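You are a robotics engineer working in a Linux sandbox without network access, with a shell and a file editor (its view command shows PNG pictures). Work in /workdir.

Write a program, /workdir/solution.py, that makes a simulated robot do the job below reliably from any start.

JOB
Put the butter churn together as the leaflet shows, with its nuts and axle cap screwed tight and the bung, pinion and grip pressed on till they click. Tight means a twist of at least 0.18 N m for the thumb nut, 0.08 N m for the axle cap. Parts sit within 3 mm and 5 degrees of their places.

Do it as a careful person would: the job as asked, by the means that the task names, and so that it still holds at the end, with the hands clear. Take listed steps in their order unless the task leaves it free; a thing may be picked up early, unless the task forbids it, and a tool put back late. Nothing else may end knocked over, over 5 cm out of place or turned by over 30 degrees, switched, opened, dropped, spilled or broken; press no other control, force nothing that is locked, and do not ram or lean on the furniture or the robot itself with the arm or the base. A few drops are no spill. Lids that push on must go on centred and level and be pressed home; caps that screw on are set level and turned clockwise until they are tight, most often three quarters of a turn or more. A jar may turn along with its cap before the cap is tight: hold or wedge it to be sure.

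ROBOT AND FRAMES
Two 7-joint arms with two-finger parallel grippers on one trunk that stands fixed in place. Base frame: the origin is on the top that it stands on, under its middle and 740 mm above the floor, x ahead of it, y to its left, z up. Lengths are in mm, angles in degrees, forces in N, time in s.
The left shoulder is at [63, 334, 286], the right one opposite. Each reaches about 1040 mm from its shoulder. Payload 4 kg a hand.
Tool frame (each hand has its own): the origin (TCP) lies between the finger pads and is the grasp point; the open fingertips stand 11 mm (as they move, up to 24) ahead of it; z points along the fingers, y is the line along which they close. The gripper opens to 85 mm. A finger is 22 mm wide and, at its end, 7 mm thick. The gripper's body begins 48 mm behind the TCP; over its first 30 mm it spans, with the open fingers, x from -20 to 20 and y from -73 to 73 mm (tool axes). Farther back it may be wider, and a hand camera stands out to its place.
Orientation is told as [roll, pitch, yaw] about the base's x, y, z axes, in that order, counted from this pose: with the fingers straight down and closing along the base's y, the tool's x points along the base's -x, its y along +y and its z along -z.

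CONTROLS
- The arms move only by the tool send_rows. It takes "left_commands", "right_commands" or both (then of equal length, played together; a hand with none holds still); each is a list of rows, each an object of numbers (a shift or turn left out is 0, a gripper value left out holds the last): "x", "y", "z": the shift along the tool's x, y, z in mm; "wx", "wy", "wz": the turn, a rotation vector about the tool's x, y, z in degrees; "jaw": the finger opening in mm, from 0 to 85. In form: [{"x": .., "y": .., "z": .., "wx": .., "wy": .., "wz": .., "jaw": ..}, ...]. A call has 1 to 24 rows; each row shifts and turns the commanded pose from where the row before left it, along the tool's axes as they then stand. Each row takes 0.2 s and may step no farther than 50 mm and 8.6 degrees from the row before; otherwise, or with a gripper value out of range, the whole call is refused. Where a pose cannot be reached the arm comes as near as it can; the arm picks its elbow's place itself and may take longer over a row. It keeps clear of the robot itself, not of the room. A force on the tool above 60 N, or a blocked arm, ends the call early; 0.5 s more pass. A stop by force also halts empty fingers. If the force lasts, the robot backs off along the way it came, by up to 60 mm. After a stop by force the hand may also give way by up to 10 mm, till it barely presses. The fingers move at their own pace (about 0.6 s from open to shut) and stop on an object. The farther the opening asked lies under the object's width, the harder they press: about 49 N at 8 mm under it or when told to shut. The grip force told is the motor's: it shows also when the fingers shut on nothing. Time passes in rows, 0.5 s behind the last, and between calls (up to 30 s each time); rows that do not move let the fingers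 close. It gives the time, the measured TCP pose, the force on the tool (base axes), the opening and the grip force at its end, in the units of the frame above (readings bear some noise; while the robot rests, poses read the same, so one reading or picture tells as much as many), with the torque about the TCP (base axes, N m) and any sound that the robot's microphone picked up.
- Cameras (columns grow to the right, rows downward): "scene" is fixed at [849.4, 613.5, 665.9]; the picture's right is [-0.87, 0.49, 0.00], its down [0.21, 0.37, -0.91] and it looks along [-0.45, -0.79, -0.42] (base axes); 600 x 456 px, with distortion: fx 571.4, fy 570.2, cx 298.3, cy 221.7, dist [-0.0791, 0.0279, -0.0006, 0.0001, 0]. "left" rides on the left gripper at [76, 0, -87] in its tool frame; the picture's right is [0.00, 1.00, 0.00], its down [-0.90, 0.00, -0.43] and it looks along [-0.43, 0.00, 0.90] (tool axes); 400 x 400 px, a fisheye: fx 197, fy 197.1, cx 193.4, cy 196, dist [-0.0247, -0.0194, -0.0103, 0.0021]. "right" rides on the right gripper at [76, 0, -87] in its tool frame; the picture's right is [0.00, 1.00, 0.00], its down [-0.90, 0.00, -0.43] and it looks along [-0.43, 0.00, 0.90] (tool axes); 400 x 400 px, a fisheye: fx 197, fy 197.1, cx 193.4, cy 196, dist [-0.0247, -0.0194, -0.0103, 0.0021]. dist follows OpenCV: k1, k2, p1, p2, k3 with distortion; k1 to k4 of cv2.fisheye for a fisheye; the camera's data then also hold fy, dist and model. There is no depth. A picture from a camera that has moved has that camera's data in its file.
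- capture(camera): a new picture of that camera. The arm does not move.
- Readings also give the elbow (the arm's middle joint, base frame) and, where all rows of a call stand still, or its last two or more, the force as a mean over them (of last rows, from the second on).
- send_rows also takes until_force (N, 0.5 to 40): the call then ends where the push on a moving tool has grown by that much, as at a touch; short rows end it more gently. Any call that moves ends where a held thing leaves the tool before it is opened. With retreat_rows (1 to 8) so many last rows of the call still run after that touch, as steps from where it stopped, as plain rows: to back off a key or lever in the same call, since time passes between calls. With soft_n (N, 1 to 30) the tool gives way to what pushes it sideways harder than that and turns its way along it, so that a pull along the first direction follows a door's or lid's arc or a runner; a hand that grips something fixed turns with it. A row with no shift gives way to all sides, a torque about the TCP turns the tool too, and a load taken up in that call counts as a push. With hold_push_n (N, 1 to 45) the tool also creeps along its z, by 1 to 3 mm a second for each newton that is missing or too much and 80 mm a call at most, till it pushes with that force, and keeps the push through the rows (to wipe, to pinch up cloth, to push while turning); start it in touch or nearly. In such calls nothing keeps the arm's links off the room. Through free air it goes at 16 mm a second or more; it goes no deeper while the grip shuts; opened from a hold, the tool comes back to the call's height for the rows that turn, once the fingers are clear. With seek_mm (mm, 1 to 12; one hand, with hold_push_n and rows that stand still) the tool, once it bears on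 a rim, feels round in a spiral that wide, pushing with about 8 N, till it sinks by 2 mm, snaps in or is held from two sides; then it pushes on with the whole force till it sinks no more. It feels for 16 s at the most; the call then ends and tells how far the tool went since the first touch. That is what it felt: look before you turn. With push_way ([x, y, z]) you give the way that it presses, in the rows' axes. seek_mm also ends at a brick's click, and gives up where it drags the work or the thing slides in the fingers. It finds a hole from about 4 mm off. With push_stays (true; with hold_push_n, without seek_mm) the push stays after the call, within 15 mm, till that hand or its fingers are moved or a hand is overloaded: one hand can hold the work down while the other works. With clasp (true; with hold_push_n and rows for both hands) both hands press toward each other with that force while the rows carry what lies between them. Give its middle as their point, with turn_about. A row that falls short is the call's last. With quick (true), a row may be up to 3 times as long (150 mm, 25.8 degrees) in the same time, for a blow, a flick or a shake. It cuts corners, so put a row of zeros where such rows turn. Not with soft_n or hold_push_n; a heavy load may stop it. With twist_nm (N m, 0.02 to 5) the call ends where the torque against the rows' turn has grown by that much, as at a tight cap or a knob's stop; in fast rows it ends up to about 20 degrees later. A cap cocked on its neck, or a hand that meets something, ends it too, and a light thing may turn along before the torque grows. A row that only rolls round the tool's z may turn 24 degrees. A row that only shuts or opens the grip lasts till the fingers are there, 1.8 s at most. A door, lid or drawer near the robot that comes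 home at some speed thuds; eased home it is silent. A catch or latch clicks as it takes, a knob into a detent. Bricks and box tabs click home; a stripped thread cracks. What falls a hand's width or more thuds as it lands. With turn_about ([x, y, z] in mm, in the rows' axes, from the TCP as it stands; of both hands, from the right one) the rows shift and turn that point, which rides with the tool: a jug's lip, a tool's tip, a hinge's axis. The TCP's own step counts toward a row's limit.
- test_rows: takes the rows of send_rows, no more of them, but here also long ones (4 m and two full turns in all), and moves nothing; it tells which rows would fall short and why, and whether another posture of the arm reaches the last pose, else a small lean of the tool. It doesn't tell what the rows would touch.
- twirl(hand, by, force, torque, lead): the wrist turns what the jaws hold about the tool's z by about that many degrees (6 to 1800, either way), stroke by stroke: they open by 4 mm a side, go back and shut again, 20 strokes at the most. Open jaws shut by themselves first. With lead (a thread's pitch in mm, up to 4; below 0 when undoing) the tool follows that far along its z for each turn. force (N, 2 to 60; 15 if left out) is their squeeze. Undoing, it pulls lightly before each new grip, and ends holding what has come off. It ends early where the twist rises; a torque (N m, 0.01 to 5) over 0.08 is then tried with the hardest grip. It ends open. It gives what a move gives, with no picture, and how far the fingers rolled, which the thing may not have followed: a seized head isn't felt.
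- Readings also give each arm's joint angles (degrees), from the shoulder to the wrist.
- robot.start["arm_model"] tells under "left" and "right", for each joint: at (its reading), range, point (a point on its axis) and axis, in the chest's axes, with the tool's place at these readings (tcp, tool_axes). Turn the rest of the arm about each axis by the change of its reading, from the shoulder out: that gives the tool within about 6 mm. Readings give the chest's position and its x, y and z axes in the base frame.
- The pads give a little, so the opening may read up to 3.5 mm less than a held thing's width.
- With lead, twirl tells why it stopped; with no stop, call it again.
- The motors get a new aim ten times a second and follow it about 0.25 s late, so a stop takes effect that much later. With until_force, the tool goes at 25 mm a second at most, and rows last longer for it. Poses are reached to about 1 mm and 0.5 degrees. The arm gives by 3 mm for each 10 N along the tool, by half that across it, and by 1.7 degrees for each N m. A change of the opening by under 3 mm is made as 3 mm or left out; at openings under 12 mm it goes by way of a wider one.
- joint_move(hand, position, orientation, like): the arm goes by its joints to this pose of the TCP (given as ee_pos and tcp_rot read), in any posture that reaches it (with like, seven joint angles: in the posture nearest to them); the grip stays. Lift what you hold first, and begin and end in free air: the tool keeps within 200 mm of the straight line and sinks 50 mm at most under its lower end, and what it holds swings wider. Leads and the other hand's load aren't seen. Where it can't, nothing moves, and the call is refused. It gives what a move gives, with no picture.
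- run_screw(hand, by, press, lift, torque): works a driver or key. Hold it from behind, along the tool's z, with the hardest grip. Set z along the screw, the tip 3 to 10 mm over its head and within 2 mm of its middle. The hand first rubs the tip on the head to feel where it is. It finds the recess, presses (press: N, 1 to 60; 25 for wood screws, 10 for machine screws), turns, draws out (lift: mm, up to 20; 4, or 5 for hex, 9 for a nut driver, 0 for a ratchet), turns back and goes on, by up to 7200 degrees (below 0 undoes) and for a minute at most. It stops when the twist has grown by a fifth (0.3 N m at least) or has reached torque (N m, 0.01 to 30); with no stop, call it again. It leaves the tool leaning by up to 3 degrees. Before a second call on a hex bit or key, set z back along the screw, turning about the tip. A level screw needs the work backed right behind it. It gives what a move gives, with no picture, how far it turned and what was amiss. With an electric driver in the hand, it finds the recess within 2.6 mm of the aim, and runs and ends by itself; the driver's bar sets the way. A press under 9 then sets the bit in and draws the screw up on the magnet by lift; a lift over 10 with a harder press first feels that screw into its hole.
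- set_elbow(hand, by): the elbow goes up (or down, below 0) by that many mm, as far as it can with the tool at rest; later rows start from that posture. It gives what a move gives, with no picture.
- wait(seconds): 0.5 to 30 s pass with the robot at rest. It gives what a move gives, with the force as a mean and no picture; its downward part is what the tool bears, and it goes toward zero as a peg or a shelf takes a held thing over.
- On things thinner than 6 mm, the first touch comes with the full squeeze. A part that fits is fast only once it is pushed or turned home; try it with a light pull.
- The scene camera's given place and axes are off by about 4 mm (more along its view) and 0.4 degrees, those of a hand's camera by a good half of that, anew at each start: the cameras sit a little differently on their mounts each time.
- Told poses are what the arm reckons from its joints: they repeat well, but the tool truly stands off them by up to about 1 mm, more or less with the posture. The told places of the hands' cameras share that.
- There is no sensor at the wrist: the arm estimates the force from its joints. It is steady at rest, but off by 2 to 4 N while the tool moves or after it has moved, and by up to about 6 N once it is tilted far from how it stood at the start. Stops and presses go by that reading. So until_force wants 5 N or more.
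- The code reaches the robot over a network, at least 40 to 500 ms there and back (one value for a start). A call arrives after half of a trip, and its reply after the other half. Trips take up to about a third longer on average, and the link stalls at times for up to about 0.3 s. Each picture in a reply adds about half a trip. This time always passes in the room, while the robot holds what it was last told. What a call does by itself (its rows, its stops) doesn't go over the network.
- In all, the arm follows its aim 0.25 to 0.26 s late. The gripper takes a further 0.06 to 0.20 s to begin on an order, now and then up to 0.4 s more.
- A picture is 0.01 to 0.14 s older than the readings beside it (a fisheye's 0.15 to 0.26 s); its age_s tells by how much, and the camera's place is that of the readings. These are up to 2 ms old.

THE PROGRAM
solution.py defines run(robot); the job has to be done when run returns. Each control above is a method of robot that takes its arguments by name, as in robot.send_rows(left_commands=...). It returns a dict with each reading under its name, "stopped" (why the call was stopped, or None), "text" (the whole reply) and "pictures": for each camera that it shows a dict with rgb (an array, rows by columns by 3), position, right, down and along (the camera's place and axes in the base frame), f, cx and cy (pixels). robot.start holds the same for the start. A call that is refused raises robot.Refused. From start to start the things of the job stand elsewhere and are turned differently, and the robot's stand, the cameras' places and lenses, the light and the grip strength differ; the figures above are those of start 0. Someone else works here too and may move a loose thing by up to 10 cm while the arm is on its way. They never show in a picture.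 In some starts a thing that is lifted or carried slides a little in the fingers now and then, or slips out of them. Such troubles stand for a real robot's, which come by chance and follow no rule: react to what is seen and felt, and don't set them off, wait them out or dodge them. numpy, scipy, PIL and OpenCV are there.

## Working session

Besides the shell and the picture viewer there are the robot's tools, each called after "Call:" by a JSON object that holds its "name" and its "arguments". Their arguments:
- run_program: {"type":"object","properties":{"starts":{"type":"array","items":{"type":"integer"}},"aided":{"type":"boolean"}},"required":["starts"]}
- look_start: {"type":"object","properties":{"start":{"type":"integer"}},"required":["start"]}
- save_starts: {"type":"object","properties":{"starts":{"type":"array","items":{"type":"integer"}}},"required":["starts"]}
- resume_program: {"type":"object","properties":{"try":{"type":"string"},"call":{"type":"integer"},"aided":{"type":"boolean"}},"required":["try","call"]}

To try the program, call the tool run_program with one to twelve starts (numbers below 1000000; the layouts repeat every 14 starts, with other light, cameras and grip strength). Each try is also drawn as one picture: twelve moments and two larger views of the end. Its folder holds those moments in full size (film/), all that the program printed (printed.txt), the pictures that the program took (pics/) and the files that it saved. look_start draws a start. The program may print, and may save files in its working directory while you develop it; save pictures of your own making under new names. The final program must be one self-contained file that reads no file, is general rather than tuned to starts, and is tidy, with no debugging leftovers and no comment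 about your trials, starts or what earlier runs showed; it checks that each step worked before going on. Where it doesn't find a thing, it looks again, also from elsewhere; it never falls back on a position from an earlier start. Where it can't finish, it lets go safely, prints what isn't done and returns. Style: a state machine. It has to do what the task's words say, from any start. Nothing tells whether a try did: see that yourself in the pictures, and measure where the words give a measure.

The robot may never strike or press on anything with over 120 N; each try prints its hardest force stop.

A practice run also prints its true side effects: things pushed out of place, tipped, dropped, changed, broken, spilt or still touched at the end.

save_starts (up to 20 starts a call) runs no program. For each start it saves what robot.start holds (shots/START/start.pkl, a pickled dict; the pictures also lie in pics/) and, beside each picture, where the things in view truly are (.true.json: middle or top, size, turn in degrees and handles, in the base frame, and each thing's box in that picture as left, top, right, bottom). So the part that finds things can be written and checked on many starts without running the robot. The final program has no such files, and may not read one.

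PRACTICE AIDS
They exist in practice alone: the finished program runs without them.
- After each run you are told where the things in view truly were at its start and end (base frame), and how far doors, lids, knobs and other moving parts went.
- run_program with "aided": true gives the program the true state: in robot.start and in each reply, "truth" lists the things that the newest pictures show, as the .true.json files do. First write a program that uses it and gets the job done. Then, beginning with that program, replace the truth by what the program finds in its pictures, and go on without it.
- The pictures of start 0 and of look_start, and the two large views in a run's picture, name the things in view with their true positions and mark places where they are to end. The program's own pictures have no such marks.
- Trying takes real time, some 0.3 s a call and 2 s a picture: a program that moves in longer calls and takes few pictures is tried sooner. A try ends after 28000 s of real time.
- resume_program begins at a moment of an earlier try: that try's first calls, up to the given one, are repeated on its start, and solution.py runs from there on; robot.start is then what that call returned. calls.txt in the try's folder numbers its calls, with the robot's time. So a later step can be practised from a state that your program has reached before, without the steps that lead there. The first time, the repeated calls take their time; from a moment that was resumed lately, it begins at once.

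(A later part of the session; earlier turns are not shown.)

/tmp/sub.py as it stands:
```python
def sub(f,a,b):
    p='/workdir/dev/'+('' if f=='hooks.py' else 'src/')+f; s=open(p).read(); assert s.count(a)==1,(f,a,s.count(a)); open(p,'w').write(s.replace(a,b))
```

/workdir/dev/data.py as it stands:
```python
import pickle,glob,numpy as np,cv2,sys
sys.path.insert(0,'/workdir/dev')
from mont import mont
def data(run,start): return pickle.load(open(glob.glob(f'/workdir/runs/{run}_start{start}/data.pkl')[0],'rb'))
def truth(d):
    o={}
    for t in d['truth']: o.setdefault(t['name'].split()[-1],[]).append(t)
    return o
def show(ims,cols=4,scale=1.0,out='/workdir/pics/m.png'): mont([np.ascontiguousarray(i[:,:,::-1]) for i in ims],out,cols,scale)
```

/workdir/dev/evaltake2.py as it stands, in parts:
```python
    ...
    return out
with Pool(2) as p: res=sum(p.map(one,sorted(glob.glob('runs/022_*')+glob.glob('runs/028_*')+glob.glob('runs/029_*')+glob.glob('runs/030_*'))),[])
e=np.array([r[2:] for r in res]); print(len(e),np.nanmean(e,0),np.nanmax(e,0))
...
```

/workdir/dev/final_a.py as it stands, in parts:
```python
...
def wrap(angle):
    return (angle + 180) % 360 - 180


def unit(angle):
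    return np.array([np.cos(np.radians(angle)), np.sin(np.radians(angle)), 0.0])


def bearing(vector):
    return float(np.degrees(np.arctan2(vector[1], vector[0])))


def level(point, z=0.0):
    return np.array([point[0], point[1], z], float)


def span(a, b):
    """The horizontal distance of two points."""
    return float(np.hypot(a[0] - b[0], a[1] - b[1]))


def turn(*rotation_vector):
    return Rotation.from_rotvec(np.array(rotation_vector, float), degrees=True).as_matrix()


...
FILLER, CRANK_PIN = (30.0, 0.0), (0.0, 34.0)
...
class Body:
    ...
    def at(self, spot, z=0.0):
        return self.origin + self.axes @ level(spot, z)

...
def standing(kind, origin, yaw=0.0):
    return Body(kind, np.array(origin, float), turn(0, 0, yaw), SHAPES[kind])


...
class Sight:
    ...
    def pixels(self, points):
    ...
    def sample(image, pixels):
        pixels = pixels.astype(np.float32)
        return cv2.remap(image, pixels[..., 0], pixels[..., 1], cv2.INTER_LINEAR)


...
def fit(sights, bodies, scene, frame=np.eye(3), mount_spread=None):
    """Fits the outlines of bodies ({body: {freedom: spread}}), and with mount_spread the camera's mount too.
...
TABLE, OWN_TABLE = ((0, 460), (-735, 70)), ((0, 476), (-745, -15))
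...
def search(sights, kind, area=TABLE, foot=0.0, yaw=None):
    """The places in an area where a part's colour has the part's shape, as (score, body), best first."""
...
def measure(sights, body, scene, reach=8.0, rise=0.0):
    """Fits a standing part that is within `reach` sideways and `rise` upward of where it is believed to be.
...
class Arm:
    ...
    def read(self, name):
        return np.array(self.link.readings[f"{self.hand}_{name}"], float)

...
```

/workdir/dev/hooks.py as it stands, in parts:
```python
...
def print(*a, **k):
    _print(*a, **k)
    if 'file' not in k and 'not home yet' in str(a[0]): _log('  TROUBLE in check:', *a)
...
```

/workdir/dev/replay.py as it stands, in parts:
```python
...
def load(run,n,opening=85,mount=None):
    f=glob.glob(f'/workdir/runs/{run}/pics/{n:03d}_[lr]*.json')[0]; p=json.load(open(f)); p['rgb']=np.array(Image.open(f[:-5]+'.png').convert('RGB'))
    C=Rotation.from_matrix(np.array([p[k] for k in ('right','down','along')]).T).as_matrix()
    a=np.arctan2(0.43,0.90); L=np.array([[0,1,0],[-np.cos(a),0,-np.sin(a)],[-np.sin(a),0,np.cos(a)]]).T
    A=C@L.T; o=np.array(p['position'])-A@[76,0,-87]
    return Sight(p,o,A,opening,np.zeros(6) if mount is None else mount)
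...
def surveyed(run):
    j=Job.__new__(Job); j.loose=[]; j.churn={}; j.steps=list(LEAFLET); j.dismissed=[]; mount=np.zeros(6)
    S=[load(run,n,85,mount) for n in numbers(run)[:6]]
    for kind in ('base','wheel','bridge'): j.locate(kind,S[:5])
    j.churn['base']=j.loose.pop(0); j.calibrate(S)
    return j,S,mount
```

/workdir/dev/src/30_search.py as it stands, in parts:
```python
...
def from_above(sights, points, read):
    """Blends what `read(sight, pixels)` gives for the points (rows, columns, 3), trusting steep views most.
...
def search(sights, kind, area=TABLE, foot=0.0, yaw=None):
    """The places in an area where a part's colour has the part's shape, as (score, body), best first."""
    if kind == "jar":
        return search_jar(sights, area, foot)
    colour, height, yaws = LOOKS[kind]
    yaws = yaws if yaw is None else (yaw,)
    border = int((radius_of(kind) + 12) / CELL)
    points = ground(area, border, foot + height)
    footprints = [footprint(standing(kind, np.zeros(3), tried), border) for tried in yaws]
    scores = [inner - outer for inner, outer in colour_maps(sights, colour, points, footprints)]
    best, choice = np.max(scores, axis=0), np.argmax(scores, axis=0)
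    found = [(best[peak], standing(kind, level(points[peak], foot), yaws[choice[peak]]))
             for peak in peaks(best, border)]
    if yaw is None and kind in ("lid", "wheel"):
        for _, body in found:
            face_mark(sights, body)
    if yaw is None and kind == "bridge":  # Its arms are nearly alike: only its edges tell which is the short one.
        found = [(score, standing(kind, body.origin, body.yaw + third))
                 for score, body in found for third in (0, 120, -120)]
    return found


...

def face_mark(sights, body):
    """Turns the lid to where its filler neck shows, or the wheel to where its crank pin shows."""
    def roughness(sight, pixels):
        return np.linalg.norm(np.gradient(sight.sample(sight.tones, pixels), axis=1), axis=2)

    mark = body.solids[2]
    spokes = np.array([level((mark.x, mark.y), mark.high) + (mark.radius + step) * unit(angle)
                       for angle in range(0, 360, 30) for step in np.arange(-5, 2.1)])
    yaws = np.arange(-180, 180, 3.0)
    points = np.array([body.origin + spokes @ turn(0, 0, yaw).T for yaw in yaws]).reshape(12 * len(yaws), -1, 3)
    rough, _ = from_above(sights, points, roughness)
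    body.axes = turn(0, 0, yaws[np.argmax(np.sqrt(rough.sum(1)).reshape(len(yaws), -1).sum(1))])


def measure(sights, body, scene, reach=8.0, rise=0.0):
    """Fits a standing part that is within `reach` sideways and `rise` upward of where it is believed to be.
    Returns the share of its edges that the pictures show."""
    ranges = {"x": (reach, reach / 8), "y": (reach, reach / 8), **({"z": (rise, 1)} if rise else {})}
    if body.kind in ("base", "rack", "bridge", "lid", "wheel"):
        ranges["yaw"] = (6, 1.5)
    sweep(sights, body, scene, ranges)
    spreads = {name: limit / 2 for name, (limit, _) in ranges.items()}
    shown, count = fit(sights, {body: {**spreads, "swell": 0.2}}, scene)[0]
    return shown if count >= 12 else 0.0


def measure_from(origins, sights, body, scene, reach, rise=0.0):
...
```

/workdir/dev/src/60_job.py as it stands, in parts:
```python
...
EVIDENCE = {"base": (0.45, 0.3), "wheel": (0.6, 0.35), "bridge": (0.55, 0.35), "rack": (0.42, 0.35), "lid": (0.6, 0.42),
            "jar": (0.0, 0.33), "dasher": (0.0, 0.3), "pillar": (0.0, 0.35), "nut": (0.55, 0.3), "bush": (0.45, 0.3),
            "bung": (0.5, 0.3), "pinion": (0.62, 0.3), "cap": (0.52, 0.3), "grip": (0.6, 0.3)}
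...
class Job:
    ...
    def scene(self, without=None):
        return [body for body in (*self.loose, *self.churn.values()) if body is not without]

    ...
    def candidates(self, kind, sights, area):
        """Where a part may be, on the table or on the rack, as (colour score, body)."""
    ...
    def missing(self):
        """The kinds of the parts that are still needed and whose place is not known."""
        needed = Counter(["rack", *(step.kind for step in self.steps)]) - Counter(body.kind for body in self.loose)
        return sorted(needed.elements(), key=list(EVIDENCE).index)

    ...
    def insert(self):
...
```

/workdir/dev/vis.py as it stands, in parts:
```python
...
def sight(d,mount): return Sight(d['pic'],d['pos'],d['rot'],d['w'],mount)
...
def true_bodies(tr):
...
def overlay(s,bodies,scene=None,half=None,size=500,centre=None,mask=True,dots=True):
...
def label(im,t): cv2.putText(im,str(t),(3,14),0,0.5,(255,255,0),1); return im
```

```bash
cd /workdir; sed -n '677,752p' runs/033_start68/calls.txt | awk '{printf "%s:%s%s ",$1,$2,($4=="capture"?"C":"")}'; cat > /tmp/v.py <<'E'
import sys; sys.path.insert(0,'/workdir/dev')
from replay import *
run='033_start68'
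j,S,mount=surveyed(run); print(mount)
ims=[]
for n in (666,682,697,701,705,711,720,746,750):
    try: s=load(run,n,20,mount)
    except Exception as e: print(n,e); continue
    print(n,s.tool_origin, bearing(s.tool_axes[:,1])+90)
    c=s.pixels(np.array([[181,-390,180.]]))[0] if n not in (705,711) else np.array([195,230.])
    ims.append(label(overlay(s,[j.base],[],size=400,dots=0,half=60,centre=c,mask=False),n))
cv2.imwrite('/workdir/pics/m.png',np.vstack([np.hstack(ims[i:i+3]) for i in (0,3,6)])[...,::-1])
E
python3 /tmp/v.py
```

```text
677:1785.4 678:1787.1 679:1788.7 680:1790.5 681:1791.9 682:1793.0 683:1793.5C 684:1797.9 685:1799.3 686:1800.5 687:1801.0C 688:1806.0 689:1808.2 690:1809.3 691:1809.8C 692:1813.5 693:1814.8 694:1820.6 695:1823.2 696:1824.4 697:1824.9C 698:1826.4 699:1828.7 700:1829.9 701:1831.0 702:1832.2 703:1833.6 704:1835.4 705:1839.4 706:1840.7 707:1841.9 708:1842.4C 709:1844.1 710:1845.3 711:1846.6 712:1847.7 713:1848.9 714:1850.1 715:1851.3 716:1852.4 717:1854.7 718:1856.7 719:1858.2 720:1859.4 721:1859.8C 722:1861.6 723:1879.2 724:1880.7 725:1885.5 726:1886.7 727:1887.8 728:1889.3 729:1890.6 730:1892.0 731:1893.3 732:1894.7 733:1896.1 734:1897.5 735:1898.8 736:1900.2 737:1902.0 738:1903.5 739:1904.7 740:1905.9 741:1907.8 742:1909.2 743:1910.6 744:1912.0 745:1913.3 746:1914.7 747:1916.0 748:1917.4 749:1918.8 750:1920.2 751:1921.5 752:1922.9 [ 0.91 -1.39  1.76  0.1   0.25  0.21]
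666 [ 180.53 -410.82  202.11] 8.295363089459514
682 [ 181.05 -411.8   240.57] -89.29834995476415
697 [ 180.18 -411.33  240.06] 21.2763754168207
701 [ 180.91 -410.6   239.52] -88.94936820116777
705 [ 352.63 -395.07  239.49] -32.808147250847824
711 [ 350.76 -393.97   58.81] 47.20309028872425
720 [ 181.78 -410.37  244.5 ] 8.359546033289092
746 [ 180.14 -410.97  239.83] 21.16796384688493
750 [ 180.6  -411.54  239.68] -88.83277636282929
```

View /workdir/pics/m.png

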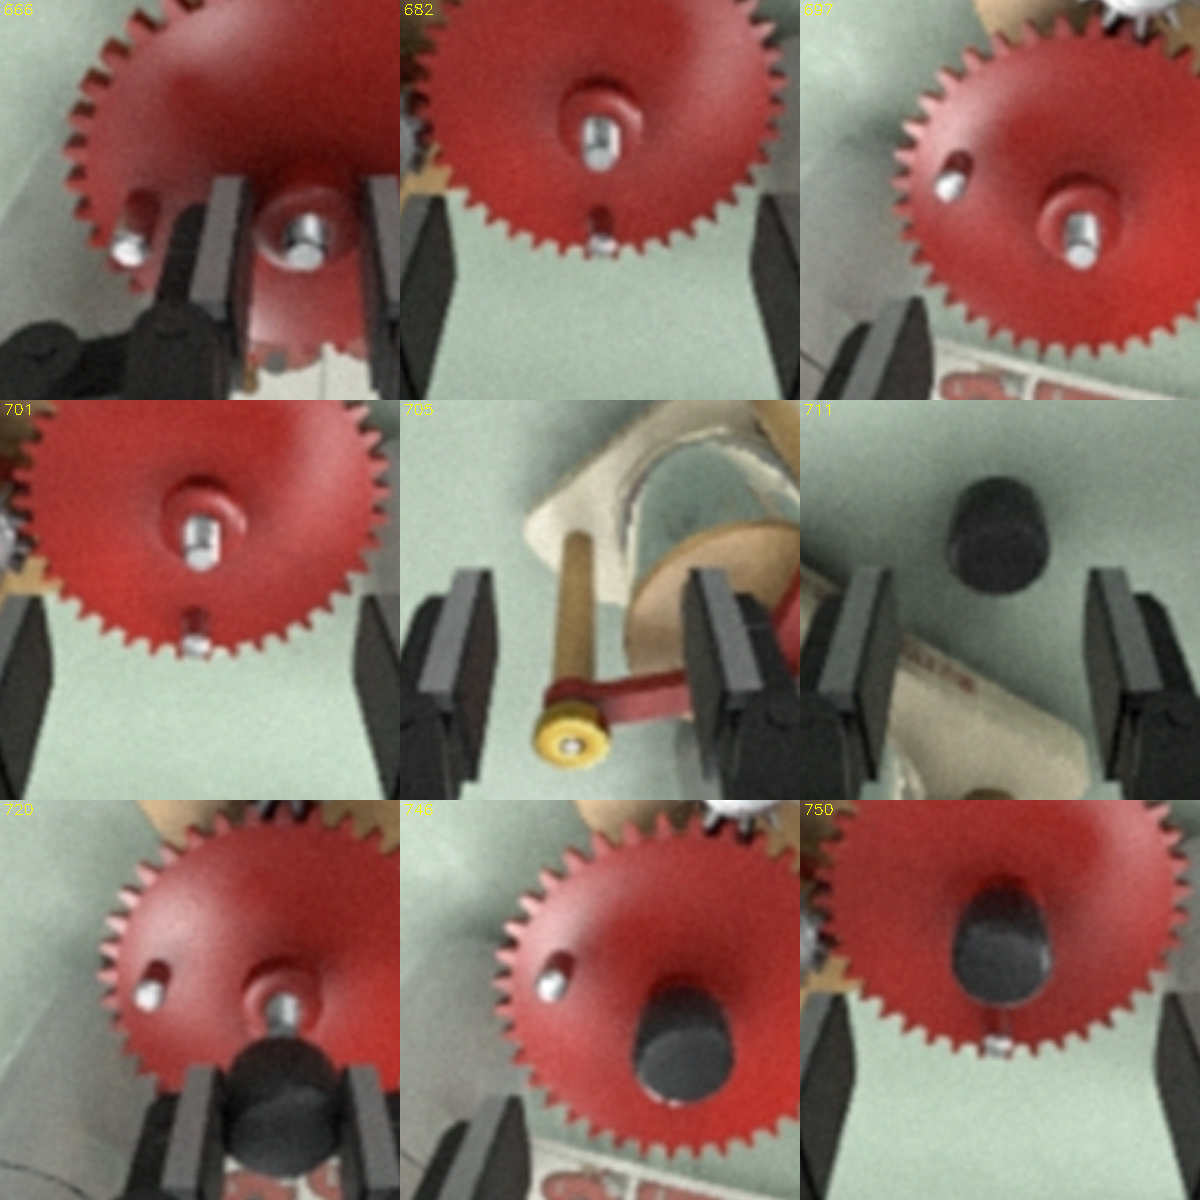

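```bash
cd /workdir; cat > /tmp/v.py <<'E'
import sys; sys.path.insert(0,'/workdir/dev')
from replay import *
run='033_start68'
j,S,mount=surveyed(run); print(mount)
ims=[]
for n in (645,651,660,754,760,771,785,825,829):
    s=load(run,n,20,mount)
    print(n,s.tool_origin, bearing(s.tool_axes[:,1])+90)
    c=s.pixels(np.array([[181,-390,180.]]))[0] if n>780 else np.array([195,230.])
    ims.append(label(overlay(s,[j.base],[],size=400,dots=0,half=70,centre=c,mask=False),n))
cv2.imwrite('/workdir/pics/m.png',np.vstack([np.hstack(ims[i:i+3]) for i in (0,3,6)])[...,::-1])
E
python3 /tmp/v.py
```

```text
[ 0.91 -1.39  1.76  0.1   0.25  0.21]
645 [ 260.41 -170.62  240.27] -41.52542989506699
651 [ 261.26 -170.     63.39] 40.62508630101804
660 [ 180.91 -411.53  250.04] 8.766242443015003
754 [ 403.19 -255.3   239.77] -68.09471114208091
760 [ 401.81 -254.36   79.59] 12.238332375114311
771 [ 174.84 -377.72  250.23] -41.954650194126145
785 [ 175.07 -377.71  226.29] -41.712540050129974
825 [ 189.53 -382.47  239.88] -77.32422565944299
829 [ 188.36 -383.93  239.94] 32.45808255430523
```

View /workdir/pics/m.png

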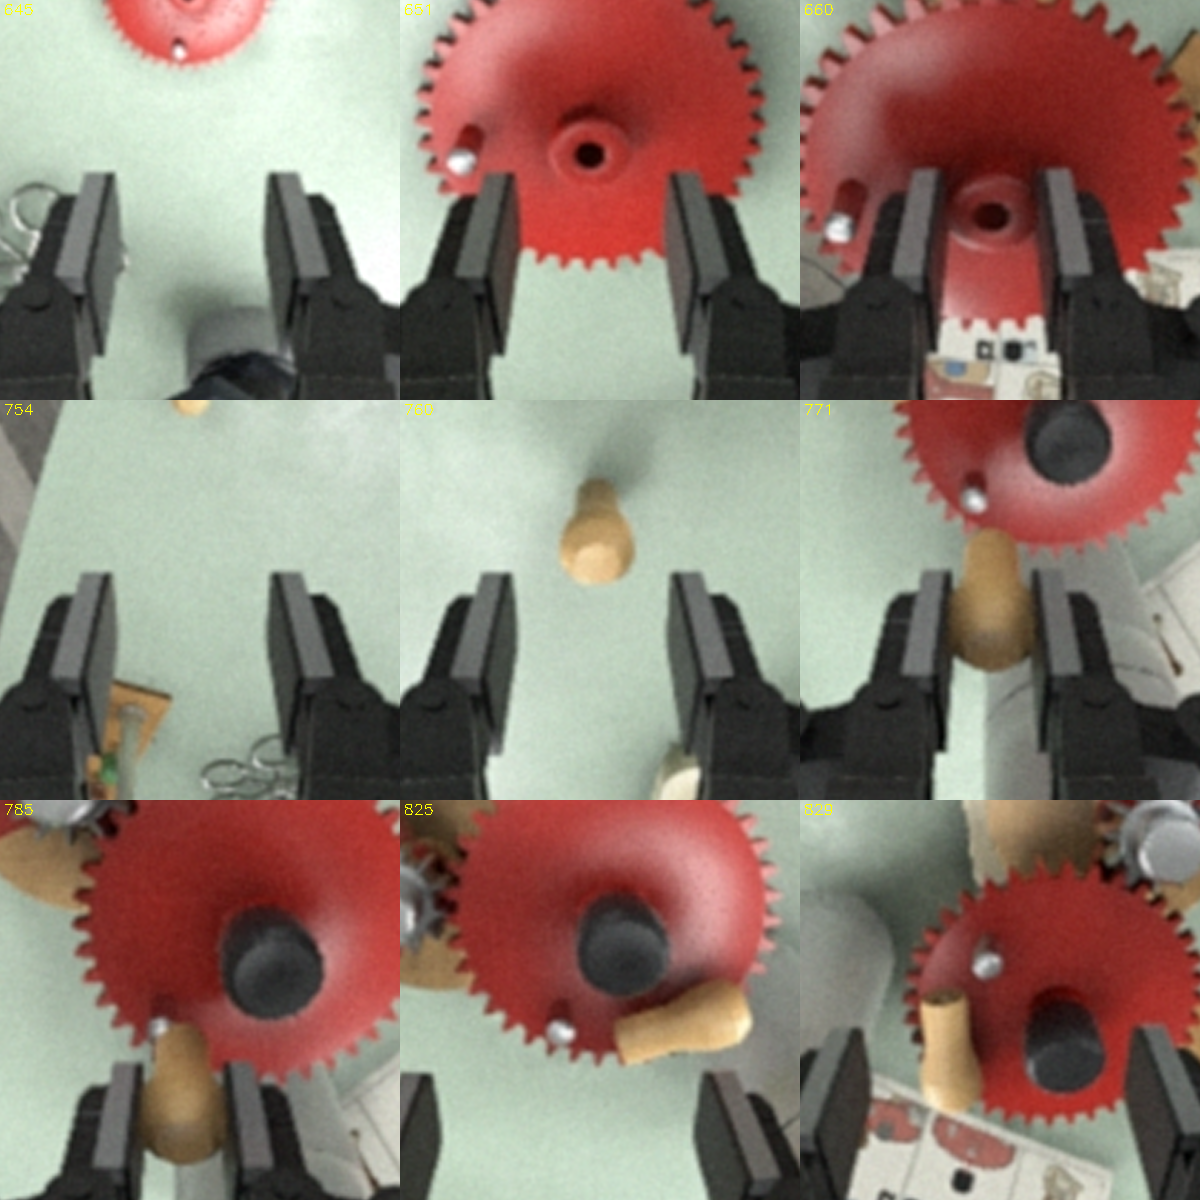

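```bash
cd /workdir; for s in 60 65; do ls runs/033_start$s/pics | grep png | sort -n | tr '\n' ' ' | sed 's/_right.png//g'; echo; ls runs/033_start$s/film | tr '\n' ' '; echo; done; grep -h "^press_on_top" runs/0{22,28,29,30}_*/log.txt | awk '{print $2}' | sort | uniq -c; grep -B3 -A1 -h "slipped out" runs/0{18,22,28,29,30}_*/log.txt | grep -v "^recover\|^--\|fit\|look" | sed 's/  */ /g' | cut -c1-200 | tr -d "'{}" | grep -v "^carry\|^set_aside" | head -70
```

```text
000_left.png 000 000_scene.png 008 013 018 023 028 033 038 057 065_left.png 070_left.png 075_left.png 080_left.png 087_left.png 100_left.png 106_left.png 114_left.png 124 129 135 141 155 160 164 169 173 178 182 189 193 198 202 206 211 215 222 226 230 235 239 243 248 254 258 263 267 271 276 280 286 291 295 299 303 308 312 318 323 327 331 335 340 344 
00_0s.png 01_24s.png 02_53s.png 03_81s.png 04_107s.png 05_133s.png 06_180s.png 07_221s.png 08_277s.png 09_345s.png 10_429s.png 11_522s.png 
000_left.png 000 000_scene.png 008 013 018 023 027 033 038 046 066 084 089 104 112_left.png 116_left.png 121_left.png 125_left.png 131_left.png 142_left.png 147_left.png 160 165 170 176 186 198 202 207 214 224 238 242 265 269 273 280 290 314 318 322 328 339 354 359 363 368 377 393 397 401 406 417 428 432 436 442 456 460 464 468 472 477 481 487 491 495 499 504 508 512 518 522 526 531 535 539 543 
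00_0s.png 01_33s.png 02_62s.png 03_96s.png 04_139s.png 05_198s.png 06_253s.png 07_356s.png 08_496s.png 09_643s.png 10_714s.png 11_817s.png 
 . 535.7 send_6 [ 54.5 -701.5 184.6] h-90.9 l11.9 F[-1. -1.1 -1.8] w18.0
 . 538.4 send_20 [ 134. -645.9 344.7] h-74.0 l12.1 F[-0.2 -0.9 0.6] w0.0 heard: thud stopped in row 9 (right hand): the held thing left the tool; the commanded pose is now the measured one
 TROUBLE in carry: the pillar slipped out of the fingers
 . 2134.6 send_1 [ 211. -177.4 34.8] h47.2 l8.1 F[-1.5 -2.6 -0.4] w34.0
 . 2135.6 send_1 [ 211.1 -177.3 34.7] h47.1 l8.1 F[-1.1 -2.7 -0.3] w22.0
 . 2136.9 send_4 [ 211. -178.1 59.8] h47.2 l8.0 F[-3.3 -3.5 -1. ] w0.0 stopped in row 4 (right hand): the held thing left the tool; the commanded pose is now the measured one
 TROUBLE in take: the wheel slipped out of the fingers
 . 2415.8 send_1 [ 212.1 -178.6 35.5] h45.1 l7.7 F[-1.4 -2.4 1.4] w34.0
 . 2417.0 send_1 [ 212. -178.5 35.4] h45.1 l7.7 F[-1.2 -2.3 1.9] w22.0
 . 2418.6 send_4 [ 211.8 -178.6 60.8] h45.1 l7.7 F[ 0.1 -2.5 0.4] w0.0 stopped in row 4 (right hand): the held thing left the tool; the commanded pose is now the measured one
 TROUBLE in take: the wheel slipped out of the fingers
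 . 3304.1 send_1 [ 211.7 -177.8 34.5] h45.2 l8.1 F[-0.5 -3.7 2. ] w34.0
 . 3305.4 send_1 [ 211.5 -177.8 34.4] h45.2 l8.1 F[-0.5 -4.5 1.6] w22.0
 . 3306.7 send_4 [ 211.3 -178.3 60.1] h45.2 l8.0 F[-1.6 -4.5 -2.1] w0.0 stopped in row 4 (right hand): the held thing left the tool; the commanded pose is now the measured one
 TROUBLE in take: the wheel slipped out of the fingers
 . 3446.8 send_4 [ 209.9 -177.7 60.9] h44.3 l7.9 F[-0.7 -2.1 -3.2] w22.0
 . 3448.3 send_7 [ 210.3 -178. 178. ] h44.2 l7.8 F[-1. -1.5 0. ] w0.0 stopped in row 4 (right hand): the held thing left the tool; the commanded pose is now the measured one
 TROUBLE in set_aside: the wheel slipped out of the fingers
 . 4490.3 send_4 [ 211.2 -176.5 59.6] h45.5 l7.8 F[-1.2 -2.6 -3.3] w22.0
 . 4492.5 send_7 [ 211.1 -177.9 250.1] h45.0 l7.7 F[-0.1 -2.8 0.9] w0.0 heard: thud stopped in row 7 (right hand): the held thing left the tool; the commanded pose is now the measured one
 TROUBLE in set_aside: the wheel slipped out of the fingers
 . 981.6 send_1 [ 386.5 -501.2 28.2] h-27.8 l0.3 F[0.8 0.6 1.4] w42.0
 . 982.8 send_1 [ 386.6 -501.3 28.1] h-27.8 l0.1 F[-0.1 1.6 -1.2] w28.0
 . 984.4 send_4 [ 385.9 -501.3 53.1] h-27.7 l0.1 F[-0.7 -1.2 1.3] w0.0 stopped in row 4 (right hand): the held thing left the tool; the commanded pose is now the measured one
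 TROUBLE in take: the nut slipped out of the fingers
 . 800.5 send_4 [ 107.5 -689.8 73. ] h-82.4 l0.1 F[-0.6 -0.7 -1.4] w22.0
 . 802.4 send_19 [ 107.9 -689.8 215.1] h-82.4 l-0.1 F[-1.1 0.3 -1. ] w0.0 heard: thud stopped in row 5 (right hand): the held thing left the tool; the commanded pose is now the measured one
 TROUBLE in carry: the bush slipped out of the fingers
 . 931.2 send_4 [ 196.2 -615.1 54.6] h-15.7 l20.0 F[-0.5 -0.2 -1.4] w22.0
stand_up bush t=931.2
 . 933.5 send_24 [ 196.8 -614.8 189.1] h-15.6 l19.8 F[ 0.5 -0.6 -0.3] w0.0 heard: thud stopped in row 5 (right hand): the held thing left the tool; the commanded pose is now the measured one
 TROUBLE in stand_up: the bush slipped out of the fingers
 . 426.4 send_6 until_force: 10 [ 59.3 -713.7 140.3] h-90.1 l12.2 F[1.4 1.1 1.2] w33.3
 . 427.6 send_1 [ 59.2 -713.9 141.6] h-90.1 l12.0 F[1.7 2.2 2.4] w17.5
 . 428.8 send_6 [ 58.8 -713.5 174.4] h-90.1 l11.9 F[ 1.9 2.6 -0.8] w0.0 stopped in row 5 (right hand): the held thing left the tool; the commanded pose is now the measured one
 TROUBLE in take: the pillar slipped out of the fingers
 . 643.9 send_4 [ 356.7 -488. 53.6] h-28.0 l0.2 F[ 0. -0.9 -1.2] w28.1
 . 645.4 send_13 [ 356.9 -487.9 180.3] h-28.0 l0.0 F[ 1.1 -0.9 -1. ] w0.0 stopped in row 5 (right hand): the held thing left the tool; the commanded pose is now the measured one
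 TROUBLE in carry: the nut slipped out of the fingers
 . 926.5 send_1 [ 421.4 -442.8 28.3] h-17.2 l0.3 F[ 0.6 -0.3 1.5] w42.0
 . 927.7 send_1 [ 421.5 -443. 28.2] h-17.3 l0.4 F[0.6 0.4 1.6] w27.1
 . 929.4 send_4 [ 420.9 -442.7 53.3] h-17.3 l0.3 F[ 1. -0.9 -0.5] w0.0 stopped in row 4 (right hand): the held thing left the tool; the commanded pose is now the measured one
 TROUBLE in take: the nut slipped out of the fingers
 . 1279.8 send_1 [ 420.7 -442.1 28.2] h-17.2 l0.1 F[ 0.5 -1. 2.3] w42.0
 . 1281.2 send_1 [ 420.8 -441.9 28.2] h-17.2 l0.0 F[ 0.3 -0.9 2.4] w26.9
 . 1282.9 send_4 [ 420.8 -441.6 53.1] h-17.2 l0.0 F[ 0.6 0.6 -0.7] w0.0 stopped in row 4 (right hand): the held thing left the tool; the commanded pose is now the measured one
 TROUBLE in take: the nut slipped out of the fingers
 . 1701.6 send_4 [ 293.9 -229.8 60.8] h-0.2 l0.3 F[-0.5 -1.2 -1.8] w22.1
 . 1703.6 send_14 [ 288.6 -259.9 250. ] h0.5 l0.0 F[-0.2 0.7 1.7] w0.0 heard: thud stopped in row 8 (right hand): the held thing left the tool; the commanded pose is now the measured one
 TROUBLE in carry: the wheel slipped out of the fingers
 . 296.4 send_4 [ 270.1 -105.5 62.3] h15.5 l-0.1 F[-0.8 0.6 -1.6] w24.1
 . 297.9 send_17 [ 270.3 -104.9 172.7] h15.6 l-0.2 F[0.4 1.1 0.2] w0.0 stopped in row 4 (right hand): the held thing left the tool; the commanded pose is now the measured one
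 TROUBLE in carry: the lid slipped out of the fingers
 . 201.4 send_4 [ 123.3 -554.1 187.4] h-74.6 l0.1 F[-0.4 -1.6 -3.4] w8.0
 . 202.7 send_17 [ 123.3 -553.4 298.5] h-74.6 l-0.1 F[ 0.5 -3.2 -0.2] w0.0 stopped in row 4 (right hand): the held thing left the tool; the commanded pose is now the measured one
 TROUBLE in carry: the dasher slipped out of the fingers
 . 967.2 send_4 [ 386.1 -502. 53.2] h-27.4 l-0.2 F[1.4 0.2 0.1] w28.0
 . 968.6 send_10 [ 386.3 -502.2 170.9] h-27.4 l-0.2 F[2.2 1.6 1.9] w0.0 stopped in row 4 (right hand): the held thing left the tool; the commanded pose is now the measured one
 TROUBLE in carry: the nut slipped out of the fingers
 . 713.9 send_4 [ 346.2 -649.7 52.1] h5.7 l-0.2 F[-0.7 2.7 -3.7] w16.1
 . 715.3 send_16 [ 346. -650.1 153.1] h5.7 l-0.3 F[ 1.4 1.1 -0.9] w0.0 stopped in row 4 (right hand): the held thing left the tool; the commanded pose is now the measured one
 TROUBLE in carry: the bridge slipped out of the fingers
 . 1240.0 send_4 [ 353.5 -362.3 60.9] h-26.3 l13.9 F[ 0.9 -1. -0.8] w19.5
 . 1241.4 send_9 [ 352.9 -362. 164.5] h-26.4 l13.7 F[ 1.3 -0.2 -1.5] w0.0 stopped in row 4 (right hand): the held thing left the tool; the commanded pose is now the measured one
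 TROUBLE in set_aside: the pinion slipped out of the fingers
```

```bash
cd /workdir; cat > /tmp/v.py <<'E'
import sys; sys.path.insert(0,'/workdir/dev')
from replay import *
ims=[]
for run,ns,pt in (('033_start60',(155,160,164),(0,-466,20)),('033_start65',(522,526,531),(253,-501,17))):
    for n in ns:
        s=load(run,n,20); print(n,s.tool_origin)
        ims.append(label(overlay(s,[standing('nut',pt)],[],size=420,dots=0,half=100,centre=s.pixels(np.array([pt],float))[0],mask=False),n))
cv2.imwrite('/workdir/pics/m.png',np.vstack([np.hstack(ims[i:i+3]) for i in (0,3)])[...,::-1])
E
python3 /tmp/v.py
```

```text
155 [  53.48 -551.3   239.99]
160 [  54.02 -550.13  239.99]
164 [ 142.57 -502.61  290.14]
522 [ 264.98 -509.57  239.22]
526 [ 181.54 -533.98  289.63]
531 [ 292.85 -381.81  290.28]
```

View /workdir/pics/m.png

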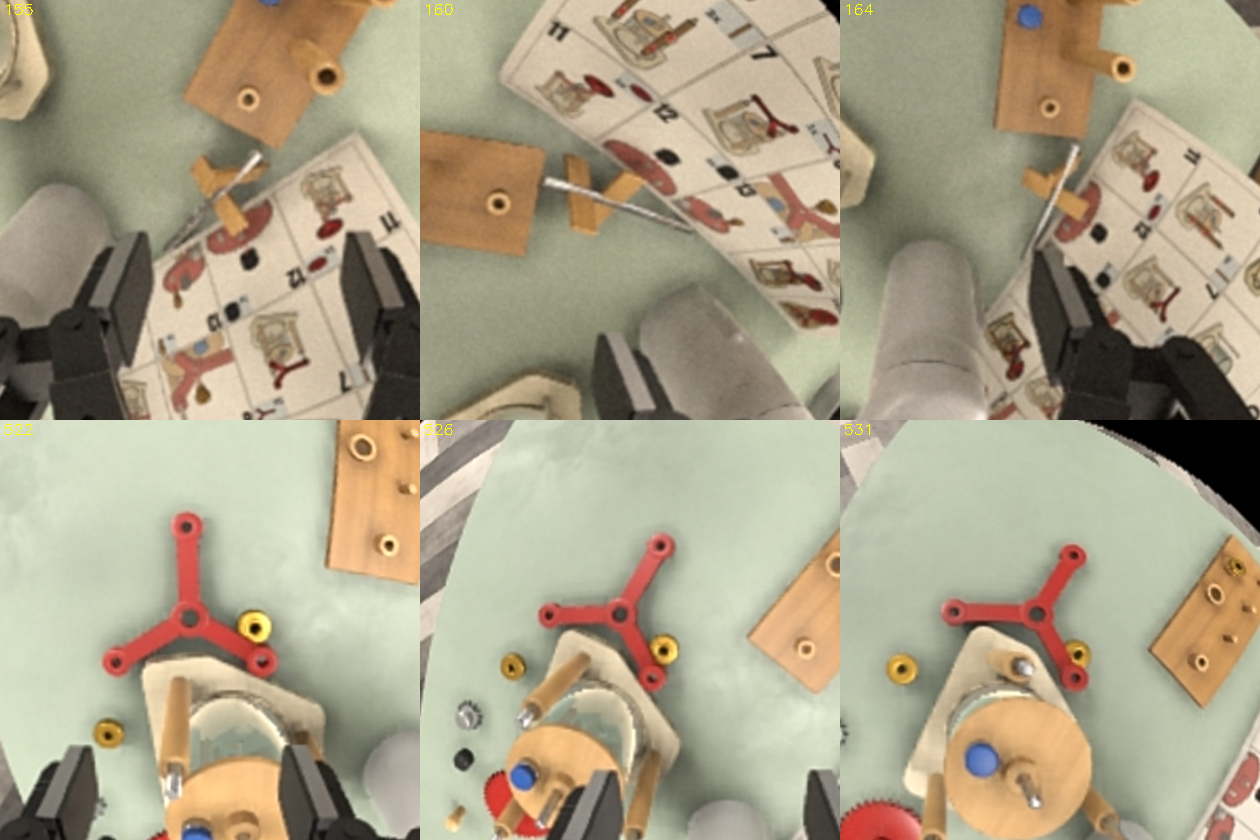

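View /workdir/runs/033_start60/film/11_522s.png

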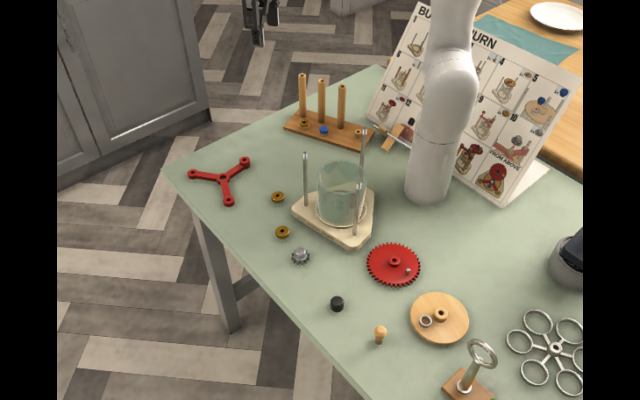

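```bash
cd /workdir; cat > dev/margins.py <<'E'
import sys; sys.path.insert(0,'/workdir/dev')
from replay import *
import vis
from multiprocessing import Pool
def one(run):
    j,S,mount=surveyed(run); out={'base':[(1,measure(S,replace(j.base),j.scene()[:2]),0,0)]}
    j.loose=[]
    for kind in j.missing():
        found=[(score,measure(S,b,j.scene()),b) for score,b in j.candidates(kind,S,TABLE)]
        found.sort(key=lambda e:-(e[0]+2*e[1]))
        if not found: print(run,kind,'none'); continue
        b=found[0][2]; j.loose.append(b)
        if kind in('nut','pillar') and len([x for x in j.loose if x.kind==kind])<(2 if kind=='nut' else 3): rest=[]
        else: rest=[e for e in found[1:] if span(e[2].origin,b.origin)>15]
        out.setdefault(kind,[]).append((found[0][0],found[0][1],*(rest[0][:2] if rest else (0,0))))
    return run,out
runs=[os.path.basename(d) for p in sys.argv[1:] for d in sorted(glob.glob(f'/workdir/runs/{p}_*'))]
with Pool(2) as p: res=p.map(one,runs)
print('base shown',sorted((round(o['base'][0][1],2),r[4:]) for r,o in res)[:6])
for kind in EVIDENCE:
    rows=np.array([e for r,o in res for e in o.get(kind,[])]); names=[r[9:] for r,o in res for e in o.get(kind,[])]
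    print(f'{kind:7}',EVIDENCE[kind],'score min',np.sort(rows[:,0])[:3],names[rows[:,0].argmin()],'shown min',np.sort(rows[:,1])[:3],names[rows[:,1].argmin()],'median',np.median(rows[:,:2],0),'rival',rows[(rows[:,2]+2*rows[:,3]).argmax(),2:],'least lead',(rows[:,0]+2*rows[:,1]-rows[:,2]-2*rows[:,3]).min().round(2))
E
time python3 dev/margins.py 029 030 033
```

```text
base shown [(np.float64(0.7), 'start62'), (np.float64(0.71), 'start46'), (np.float64(0.73), 'start42'), (np.float64(0.74), 'start26'), (np.float64(0.74), 'start50'), (np.float64(0.74), 'start57')]
base    (0.45, 0.3) score min [1. 1. 1.] 42 shown min [0.7  0.71 0.73] 62 median [1.   0.76] rival [0. 0.] least lead 2.4
wheel   (0.6, 0.35) score min [0.89 0.9  0.9 ] 30 shown min [0.66 0.66 0.66] 62 median [0.93 0.68] rival [0.26 0.27] least lead 1.49
bridge  (0.55, 0.35) score min [0.88 0.88 0.88] 60 shown min [0.62 0.64 0.66] 62 median [0.92 0.73] rival [0.32 0.37] least lead 1.2
rack    (0.42, 0.35) score min [0.52 0.53 0.54] 71 shown min [0.62 0.65 0.65] 62 median [0.56 0.73] rival [0.39 0.64] least lead 0.27
lid     (0.6, 0.42) score min [0.72 0.79 0.8 ] 26 shown min [0.74 0.77 0.77] 26 median [0.86 0.8 ] rival [0.37 0.32] least lead 1.38
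jar     (0.0, 0.33) score min [0.82 0.86 0.87] 48 shown min [0.29 0.35 0.35] 62 median [1.19 0.46] rival [0.85 0.29] least lead 0.22
dasher  (0.0, 0.3) score min [1. 1. 1.] 42 shown min [0.55 0.65 0.66] 47 median [1.   0.77] rival [0. 0.] least lead 2.1
pillar  (0.0, 0.35) score min [1. 1. 1.] 42 shown min [0.53 0.54 0.55] 42 median [1.   0.69] rival [0. 0.] least lead 2.06
nut     (0.55, 0.3) score min [0.6  0.64 0.68] 54 shown min [0.71 0.71 0.71] 62 median [0.91 0.77] rival [0. 0.] least lead 2.16
bush    (0.45, 0.3) score min [0.6  0.64 0.65] 71 shown min [0.53 0.54 0.55] 26 median [0.69 0.65] rival [0.18 0.23] least lead 1.43
bung    (0.5, 0.3) score min [0.94 0.94 0.94] 45 shown min [0.74 0.75 0.75] 45 median [0.96 0.78] rival [0.2  0.62] least lead 1.07
pinion  (0.62, 0.3) score min [0.78 0.79 0.79] 63 shown min [0.55 0.56 0.57] 26 median [0.86 0.64] rival [0.55 0.57] least lead 0.48
cap     (0.52, 0.3) score min [0.7  0.7  0.71] 68 shown min [0.74 0.75 0.76] 62 median [0.75 0.81] rival [0.11 0.57] least lead 1.24
grip    (0.6, 0.3) score min [0.73 0.77 0.77] 26 shown min [0.73 0.76 0.78] 42 median [0.83 0.81] rival [0.44 0.63] least lead 0.73
real	5m4.542s
user	9m18.392s
sys	0m11.478s
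```

```bash
cd /workdir; python3 - <<'E'
import re,glob,numpy as np,collections
E=collections.defaultdict(list)
for d in sorted(glob.glob('runs/028_*')+glob.glob('runs/029_*')+glob.glob('runs/030_*')):
    st=None; last={}
    for l in open(d+'/log.txt'):
        if not l.startswith(' '):
            for k,v in last.items(): E[(k,)+st].append(v)
            st=tuple(l.split()[:2]); last={}
        m=re.search(r'fit (\S+) .*\] (lid|wheel|bridge) .*dy(\S+)',l)
        if m: last[m.group(2)]=float(m.group(3))
for k,v in sorted(E.items()):
    if len(v)>5: print(k,len(v),'sd %.1f max %.1f'%(np.std(v),np.abs(v).max()))
E
cat > /tmp/v.py <<'E'
import sys; sys.path.insert(0,'/workdir/dev')
from vis import *
ims=[]
for d in sorted(glob.glob('/workdir/runs/029_*'))[:8]:
    R=pickle.load(open(d+'/data.pkl','rb')); col=[]
    rs=[r for r in R if (r['tag'],r['kind']) in (('take','wheel'),)][-2:]+[r for r in R if (r['tag'],r['kind'])==('aim','wheel')][-1:]+[r for r in R if (r['tag'],r['kind'])==('check','cap')][-2:]+[r for r in R if (r['tag'],r['kind'])==('aim','grip')][-1:]
    for r in rs:
        s=sight(r,r['mount']); w=[b for b in true_bodies(r['truth']) if b.kind=='wheel'][0]
        P=w.at(CRANK_PIN,24); c=s.pixels(P[None])[0]; h=12*197/np.linalg.norm(s.eye-P)
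        im=overlay(s,[w],[],half=h,centre=c,size=150,dots=False,mask=True); cv2.circle(im,(75,75),2,(0,255,255),-1); col.append(im)
    ims.append(np.vstack(col))
cv2.imwrite('/workdir/pics/m.png',np.hstack(ims)[...,::-1])
E
python3 /tmp/v.py
```

```text
('bridge', 'aim', 'bridge') 25 sd 0.3 max 0.6
('bridge', 'check', 'bridge') 25 sd 0.3 max 0.7
('bridge', 'choose', 'jar') 25 sd 0.3 max 1.0
('bridge', 'survey', 'jar') 25 sd 0.2 max 0.7
('bridge', 'take', 'bridge') 27 sd 0.2 max 0.5
('lid', 'aim', 'lid') 25 sd 1.4 max 7.2
('lid', 'check', 'bridge') 25 sd 2.7 max 4.0
('lid', 'check', 'bung') 25 sd 1.3 max 3.7
('lid', 'check', 'bush') 25 sd 3.0 max 5.0
('lid', 'check', 'cap') 25 sd 2.5 max 5.6
('lid', 'check', 'grip') 25 sd 2.7 max 4.3
('lid', 'check', 'lid') 27 sd 0.4 max 0.7
('lid', 'check', 'nut') 50 sd 2.2 max 4.2
('lid', 'check', 'pillar') 75 sd 1.8 max 4.1
('lid', 'check', 'pinion') 25 sd 2.0 max 4.3
('lid', 'check', 'wheel') 25 sd 2.3 max 5.2
('lid', 'find', 'lid') 6 sd 0.6 max 1.6
('lid', 'survey', 'jar') 25 sd 1.5 max 6.3
('lid', 'take', 'lid') 32 sd 0.5 max 1.6
('wheel', 'aim', 'wheel') 25 sd 0.9 max 4.2
('wheel', 'check', 'cap') 25 sd 1.5 max 2.8
('wheel', 'check', 'grip') 25 sd 2.3 max 4.6
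('wheel', 'check', 'wheel') 33 sd 1.3 max 2.7
('wheel', 'choose', 'jar') 25 sd 0.7 max 2.1
('wheel', 'insert', 'wheel') 12 sd 0.5 max 0.9
('wheel', 'survey', 'jar') 25 sd 0.5 max 2.8
('wheel', 'take', 'wheel') 34 sd 0.5 max 1.3
```

View /workdir/pics/m.png

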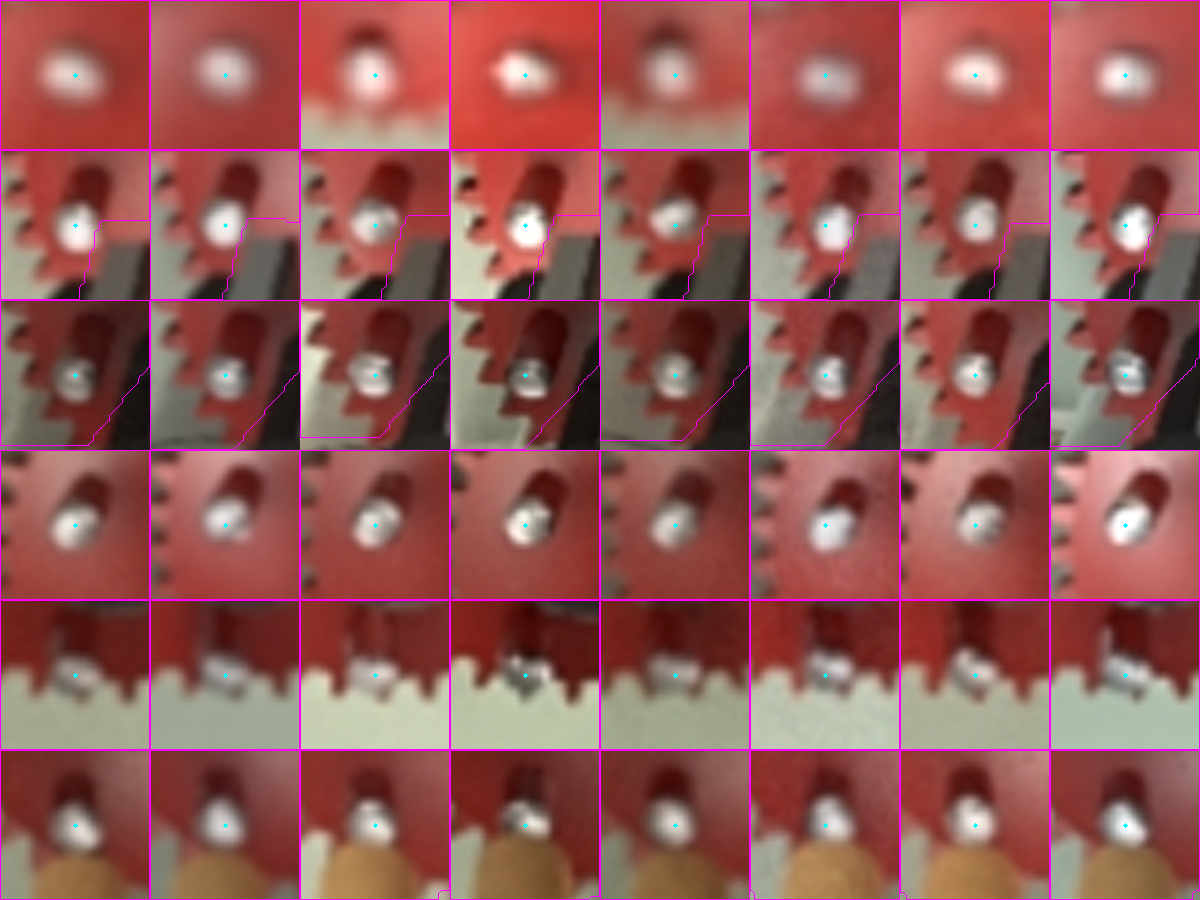

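```bash
cd /workdir; cp -r dev/src dev/src_final_a; python3 - <<'E'
import sys
sys.path.insert(0,'/workdir/dev')
from sub import sub
sub('30_search.py', '''    if yaw is None and kind in ("lid", "wheel"):
        for _, body in found:
            face_mark(sights, body)
''', '''    if yaw is None and kind == "lid":
        for _, body in found:
            face_filler(sights, body)
''')
s=open('/workdir/dev/src/30_search.py').read()
old=s[s.index('def face_mark('):s.index('def measure(')]
sub('30_search.py', old, '''def round_mark(sights, body, radii, read):
    """For each turn of the lid or the wheel, what the pictures show on circles round its filler neck or crank pin."""
    mark, yaws = body.solids[2], np.arange(-180, 180, 0.5)
    circles = np.array([level((mark.x, mark.y), mark.high) + radius * unit(angle)
                        for angle in range(0, 360, 30) for radius in radii])
    points = body.origin + circles @ Rotation.from_euler("z", yaws[:, None], degrees=True).as_matrix().swapaxes(1, 2)
    values, known = from_above(sights, points.reshape(-1, len(radii), 3), read)
    return yaws, values.reshape(len(yaws), 12, -1), known.reshape(len(yaws), 12, -1)


def face_filler(sights, lid):
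    """Turns the lid to where the edges of its filler neck show."""
    def roughness(sight, pixels):
        return np.linalg.norm(np.gradient(sight.sample(sight.tones, pixels), axis=1), axis=2)

    yaws, rough, _ = round_mark(sights, lid, np.arange(5.9, 13), roughness)
    lid.axes = turn(0, 0, yaws[np.argmax(np.sqrt(rough.sum(2)).sum(1))])


def face_pin(sights, wheel):
    """Turns the wheel to where the top of its crank pin shows pale against the red, if it shows."""
    def redness(sight, pixels):
        rgb = sight.sample(sight.rgb, pixels) + 6
        return np.log(rgb[..., 0] / rgb[..., 1])

    yaws, red, known = round_mark(sights, wheel, (1, 2, 4.5, 5.5), redness)
    contrast = ((red[..., 2:].mean(2) - red[..., :2].mean(2)) * known.min(2)).mean(1)
    if contrast.max() > 0.15:
        wheel.axes = turn(0, 0, yaws[np.argmax(contrast)])
    return contrast, yaws


''')
sub('30_search.py', '''("base", "rack", "bridge", "lid", "wheel"):''', '''("base", "rack", "bridge", "lid"):''')
sub('30_search.py', '''    shown, count = fit(sights, {body: {**spreads, "swell": 0.2}}, scene)[0]
''', '''    shown, count = fit(sights, {body: {**spreads, "swell": 0.2}}, scene)[0]
    if body.kind == "wheel":
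        face_pin(sights, body)
''')
E
cat > dev/evalpin.py <<'E'
import sys; sys.path.insert(0,'/workdir/dev')
from vis import *
import collections
from multiprocessing import Pool
def one(d):
    R=pickle.load(open(d+'/data.pkl','rb')); out=[]
    for tag,kind,n in (('survey','jar',6),('take','wheel',1),('take','wheel',2),('aim','wheel',1),('check','wheel',2),('check','cap',2),('aim','grip',1),('check','grip',2)):
        rs=[r for r in R if (r['tag'],r['kind'])==(tag,kind)]
        if (tag,n)==('take',1): rs=rs[:-1]
        rs=rs[-n:]
        ws=[b for r in rs for b in true_bodies(r['truth']) if b.kind=='wheel']
        if not ws: continue
        w=ws[-1]; y=w.yaw
        own=[(o,a) for k,o,a in rs[-1]['scene']+[rs[-1]['held'] or ('',0,0)] if k=='wheel']
        S=[sight(r,r['mount']) for r in rs]
        b=replace(w,axes=turn(0,0,y+100)); fit(S,{b:{'x':2,'y':2,'swell':.2}},[])
        c,yaws=face_pin(S,b)
        out.append(((tag,kind,n),wrap(b.yaw-y),c.max(),c[abs(wrap(yaws-y))>15].max()))
    return out
with Pool(2) as p: res=sum(p.map(one,sorted(glob.glob('runs/022_*')+glob.glob('runs/029_*')+glob.glob('runs/030_*'))),[])
E=collections.defaultdict(list)
for k,*v in res: E[k].append(v)
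for k,v in E.items():
    v=np.array(v); print(k,len(v),'err mean %.1f sd %.1f max %.1f'%(v[:,0].mean(),v[:,0].std(),abs(v[:,0]).max()),'contrast min %.2f med %.2f rival max %.2f'%(v[:,1].min(),np.median(v[:,1]),v[:,2].max()))
E
time python3 dev/evalpin.py
```

```text
('survey', 'jar', 6) 35 err mean 1.1 sd 0.9 max 3.0 contrast min 0.15 med 0.27 rival max 0.03
('take', 'wheel', 1) 34 err mean 0.4 sd 0.7 max 2.5 contrast min 0.35 med 0.42 rival max 0.06
('take', 'wheel', 2) 34 err mean -1.8 sd 0.5 max 3.0 contrast min 0.39 med 0.48 rival max 0.09
('aim', 'wheel', 1) 33 err mean -2.3 sd 1.0 max 4.5 contrast min 0.50 med 0.55 rival max 0.29
('check', 'wheel', 2) 33 err mean -1.1 sd 0.7 max 2.5 contrast min 0.37 med 0.43 rival max 0.12
('check', 'cap', 2) 33 err mean -1.0 sd 0.7 max 2.5 contrast min 0.37 med 0.44 rival max 0.15
('aim', 'grip', 1) 33 err mean -1.6 sd 0.7 max 3.0 contrast min 0.45 med 0.53 rival max 0.11
('check', 'grip', 2) 33 err mean 47.2 sd 54.6 max 100.0 contrast min 0.09 med 0.15 rival max 0.19
real	0m6.357s
user	0m8.400s
sys	0m1.950s
```

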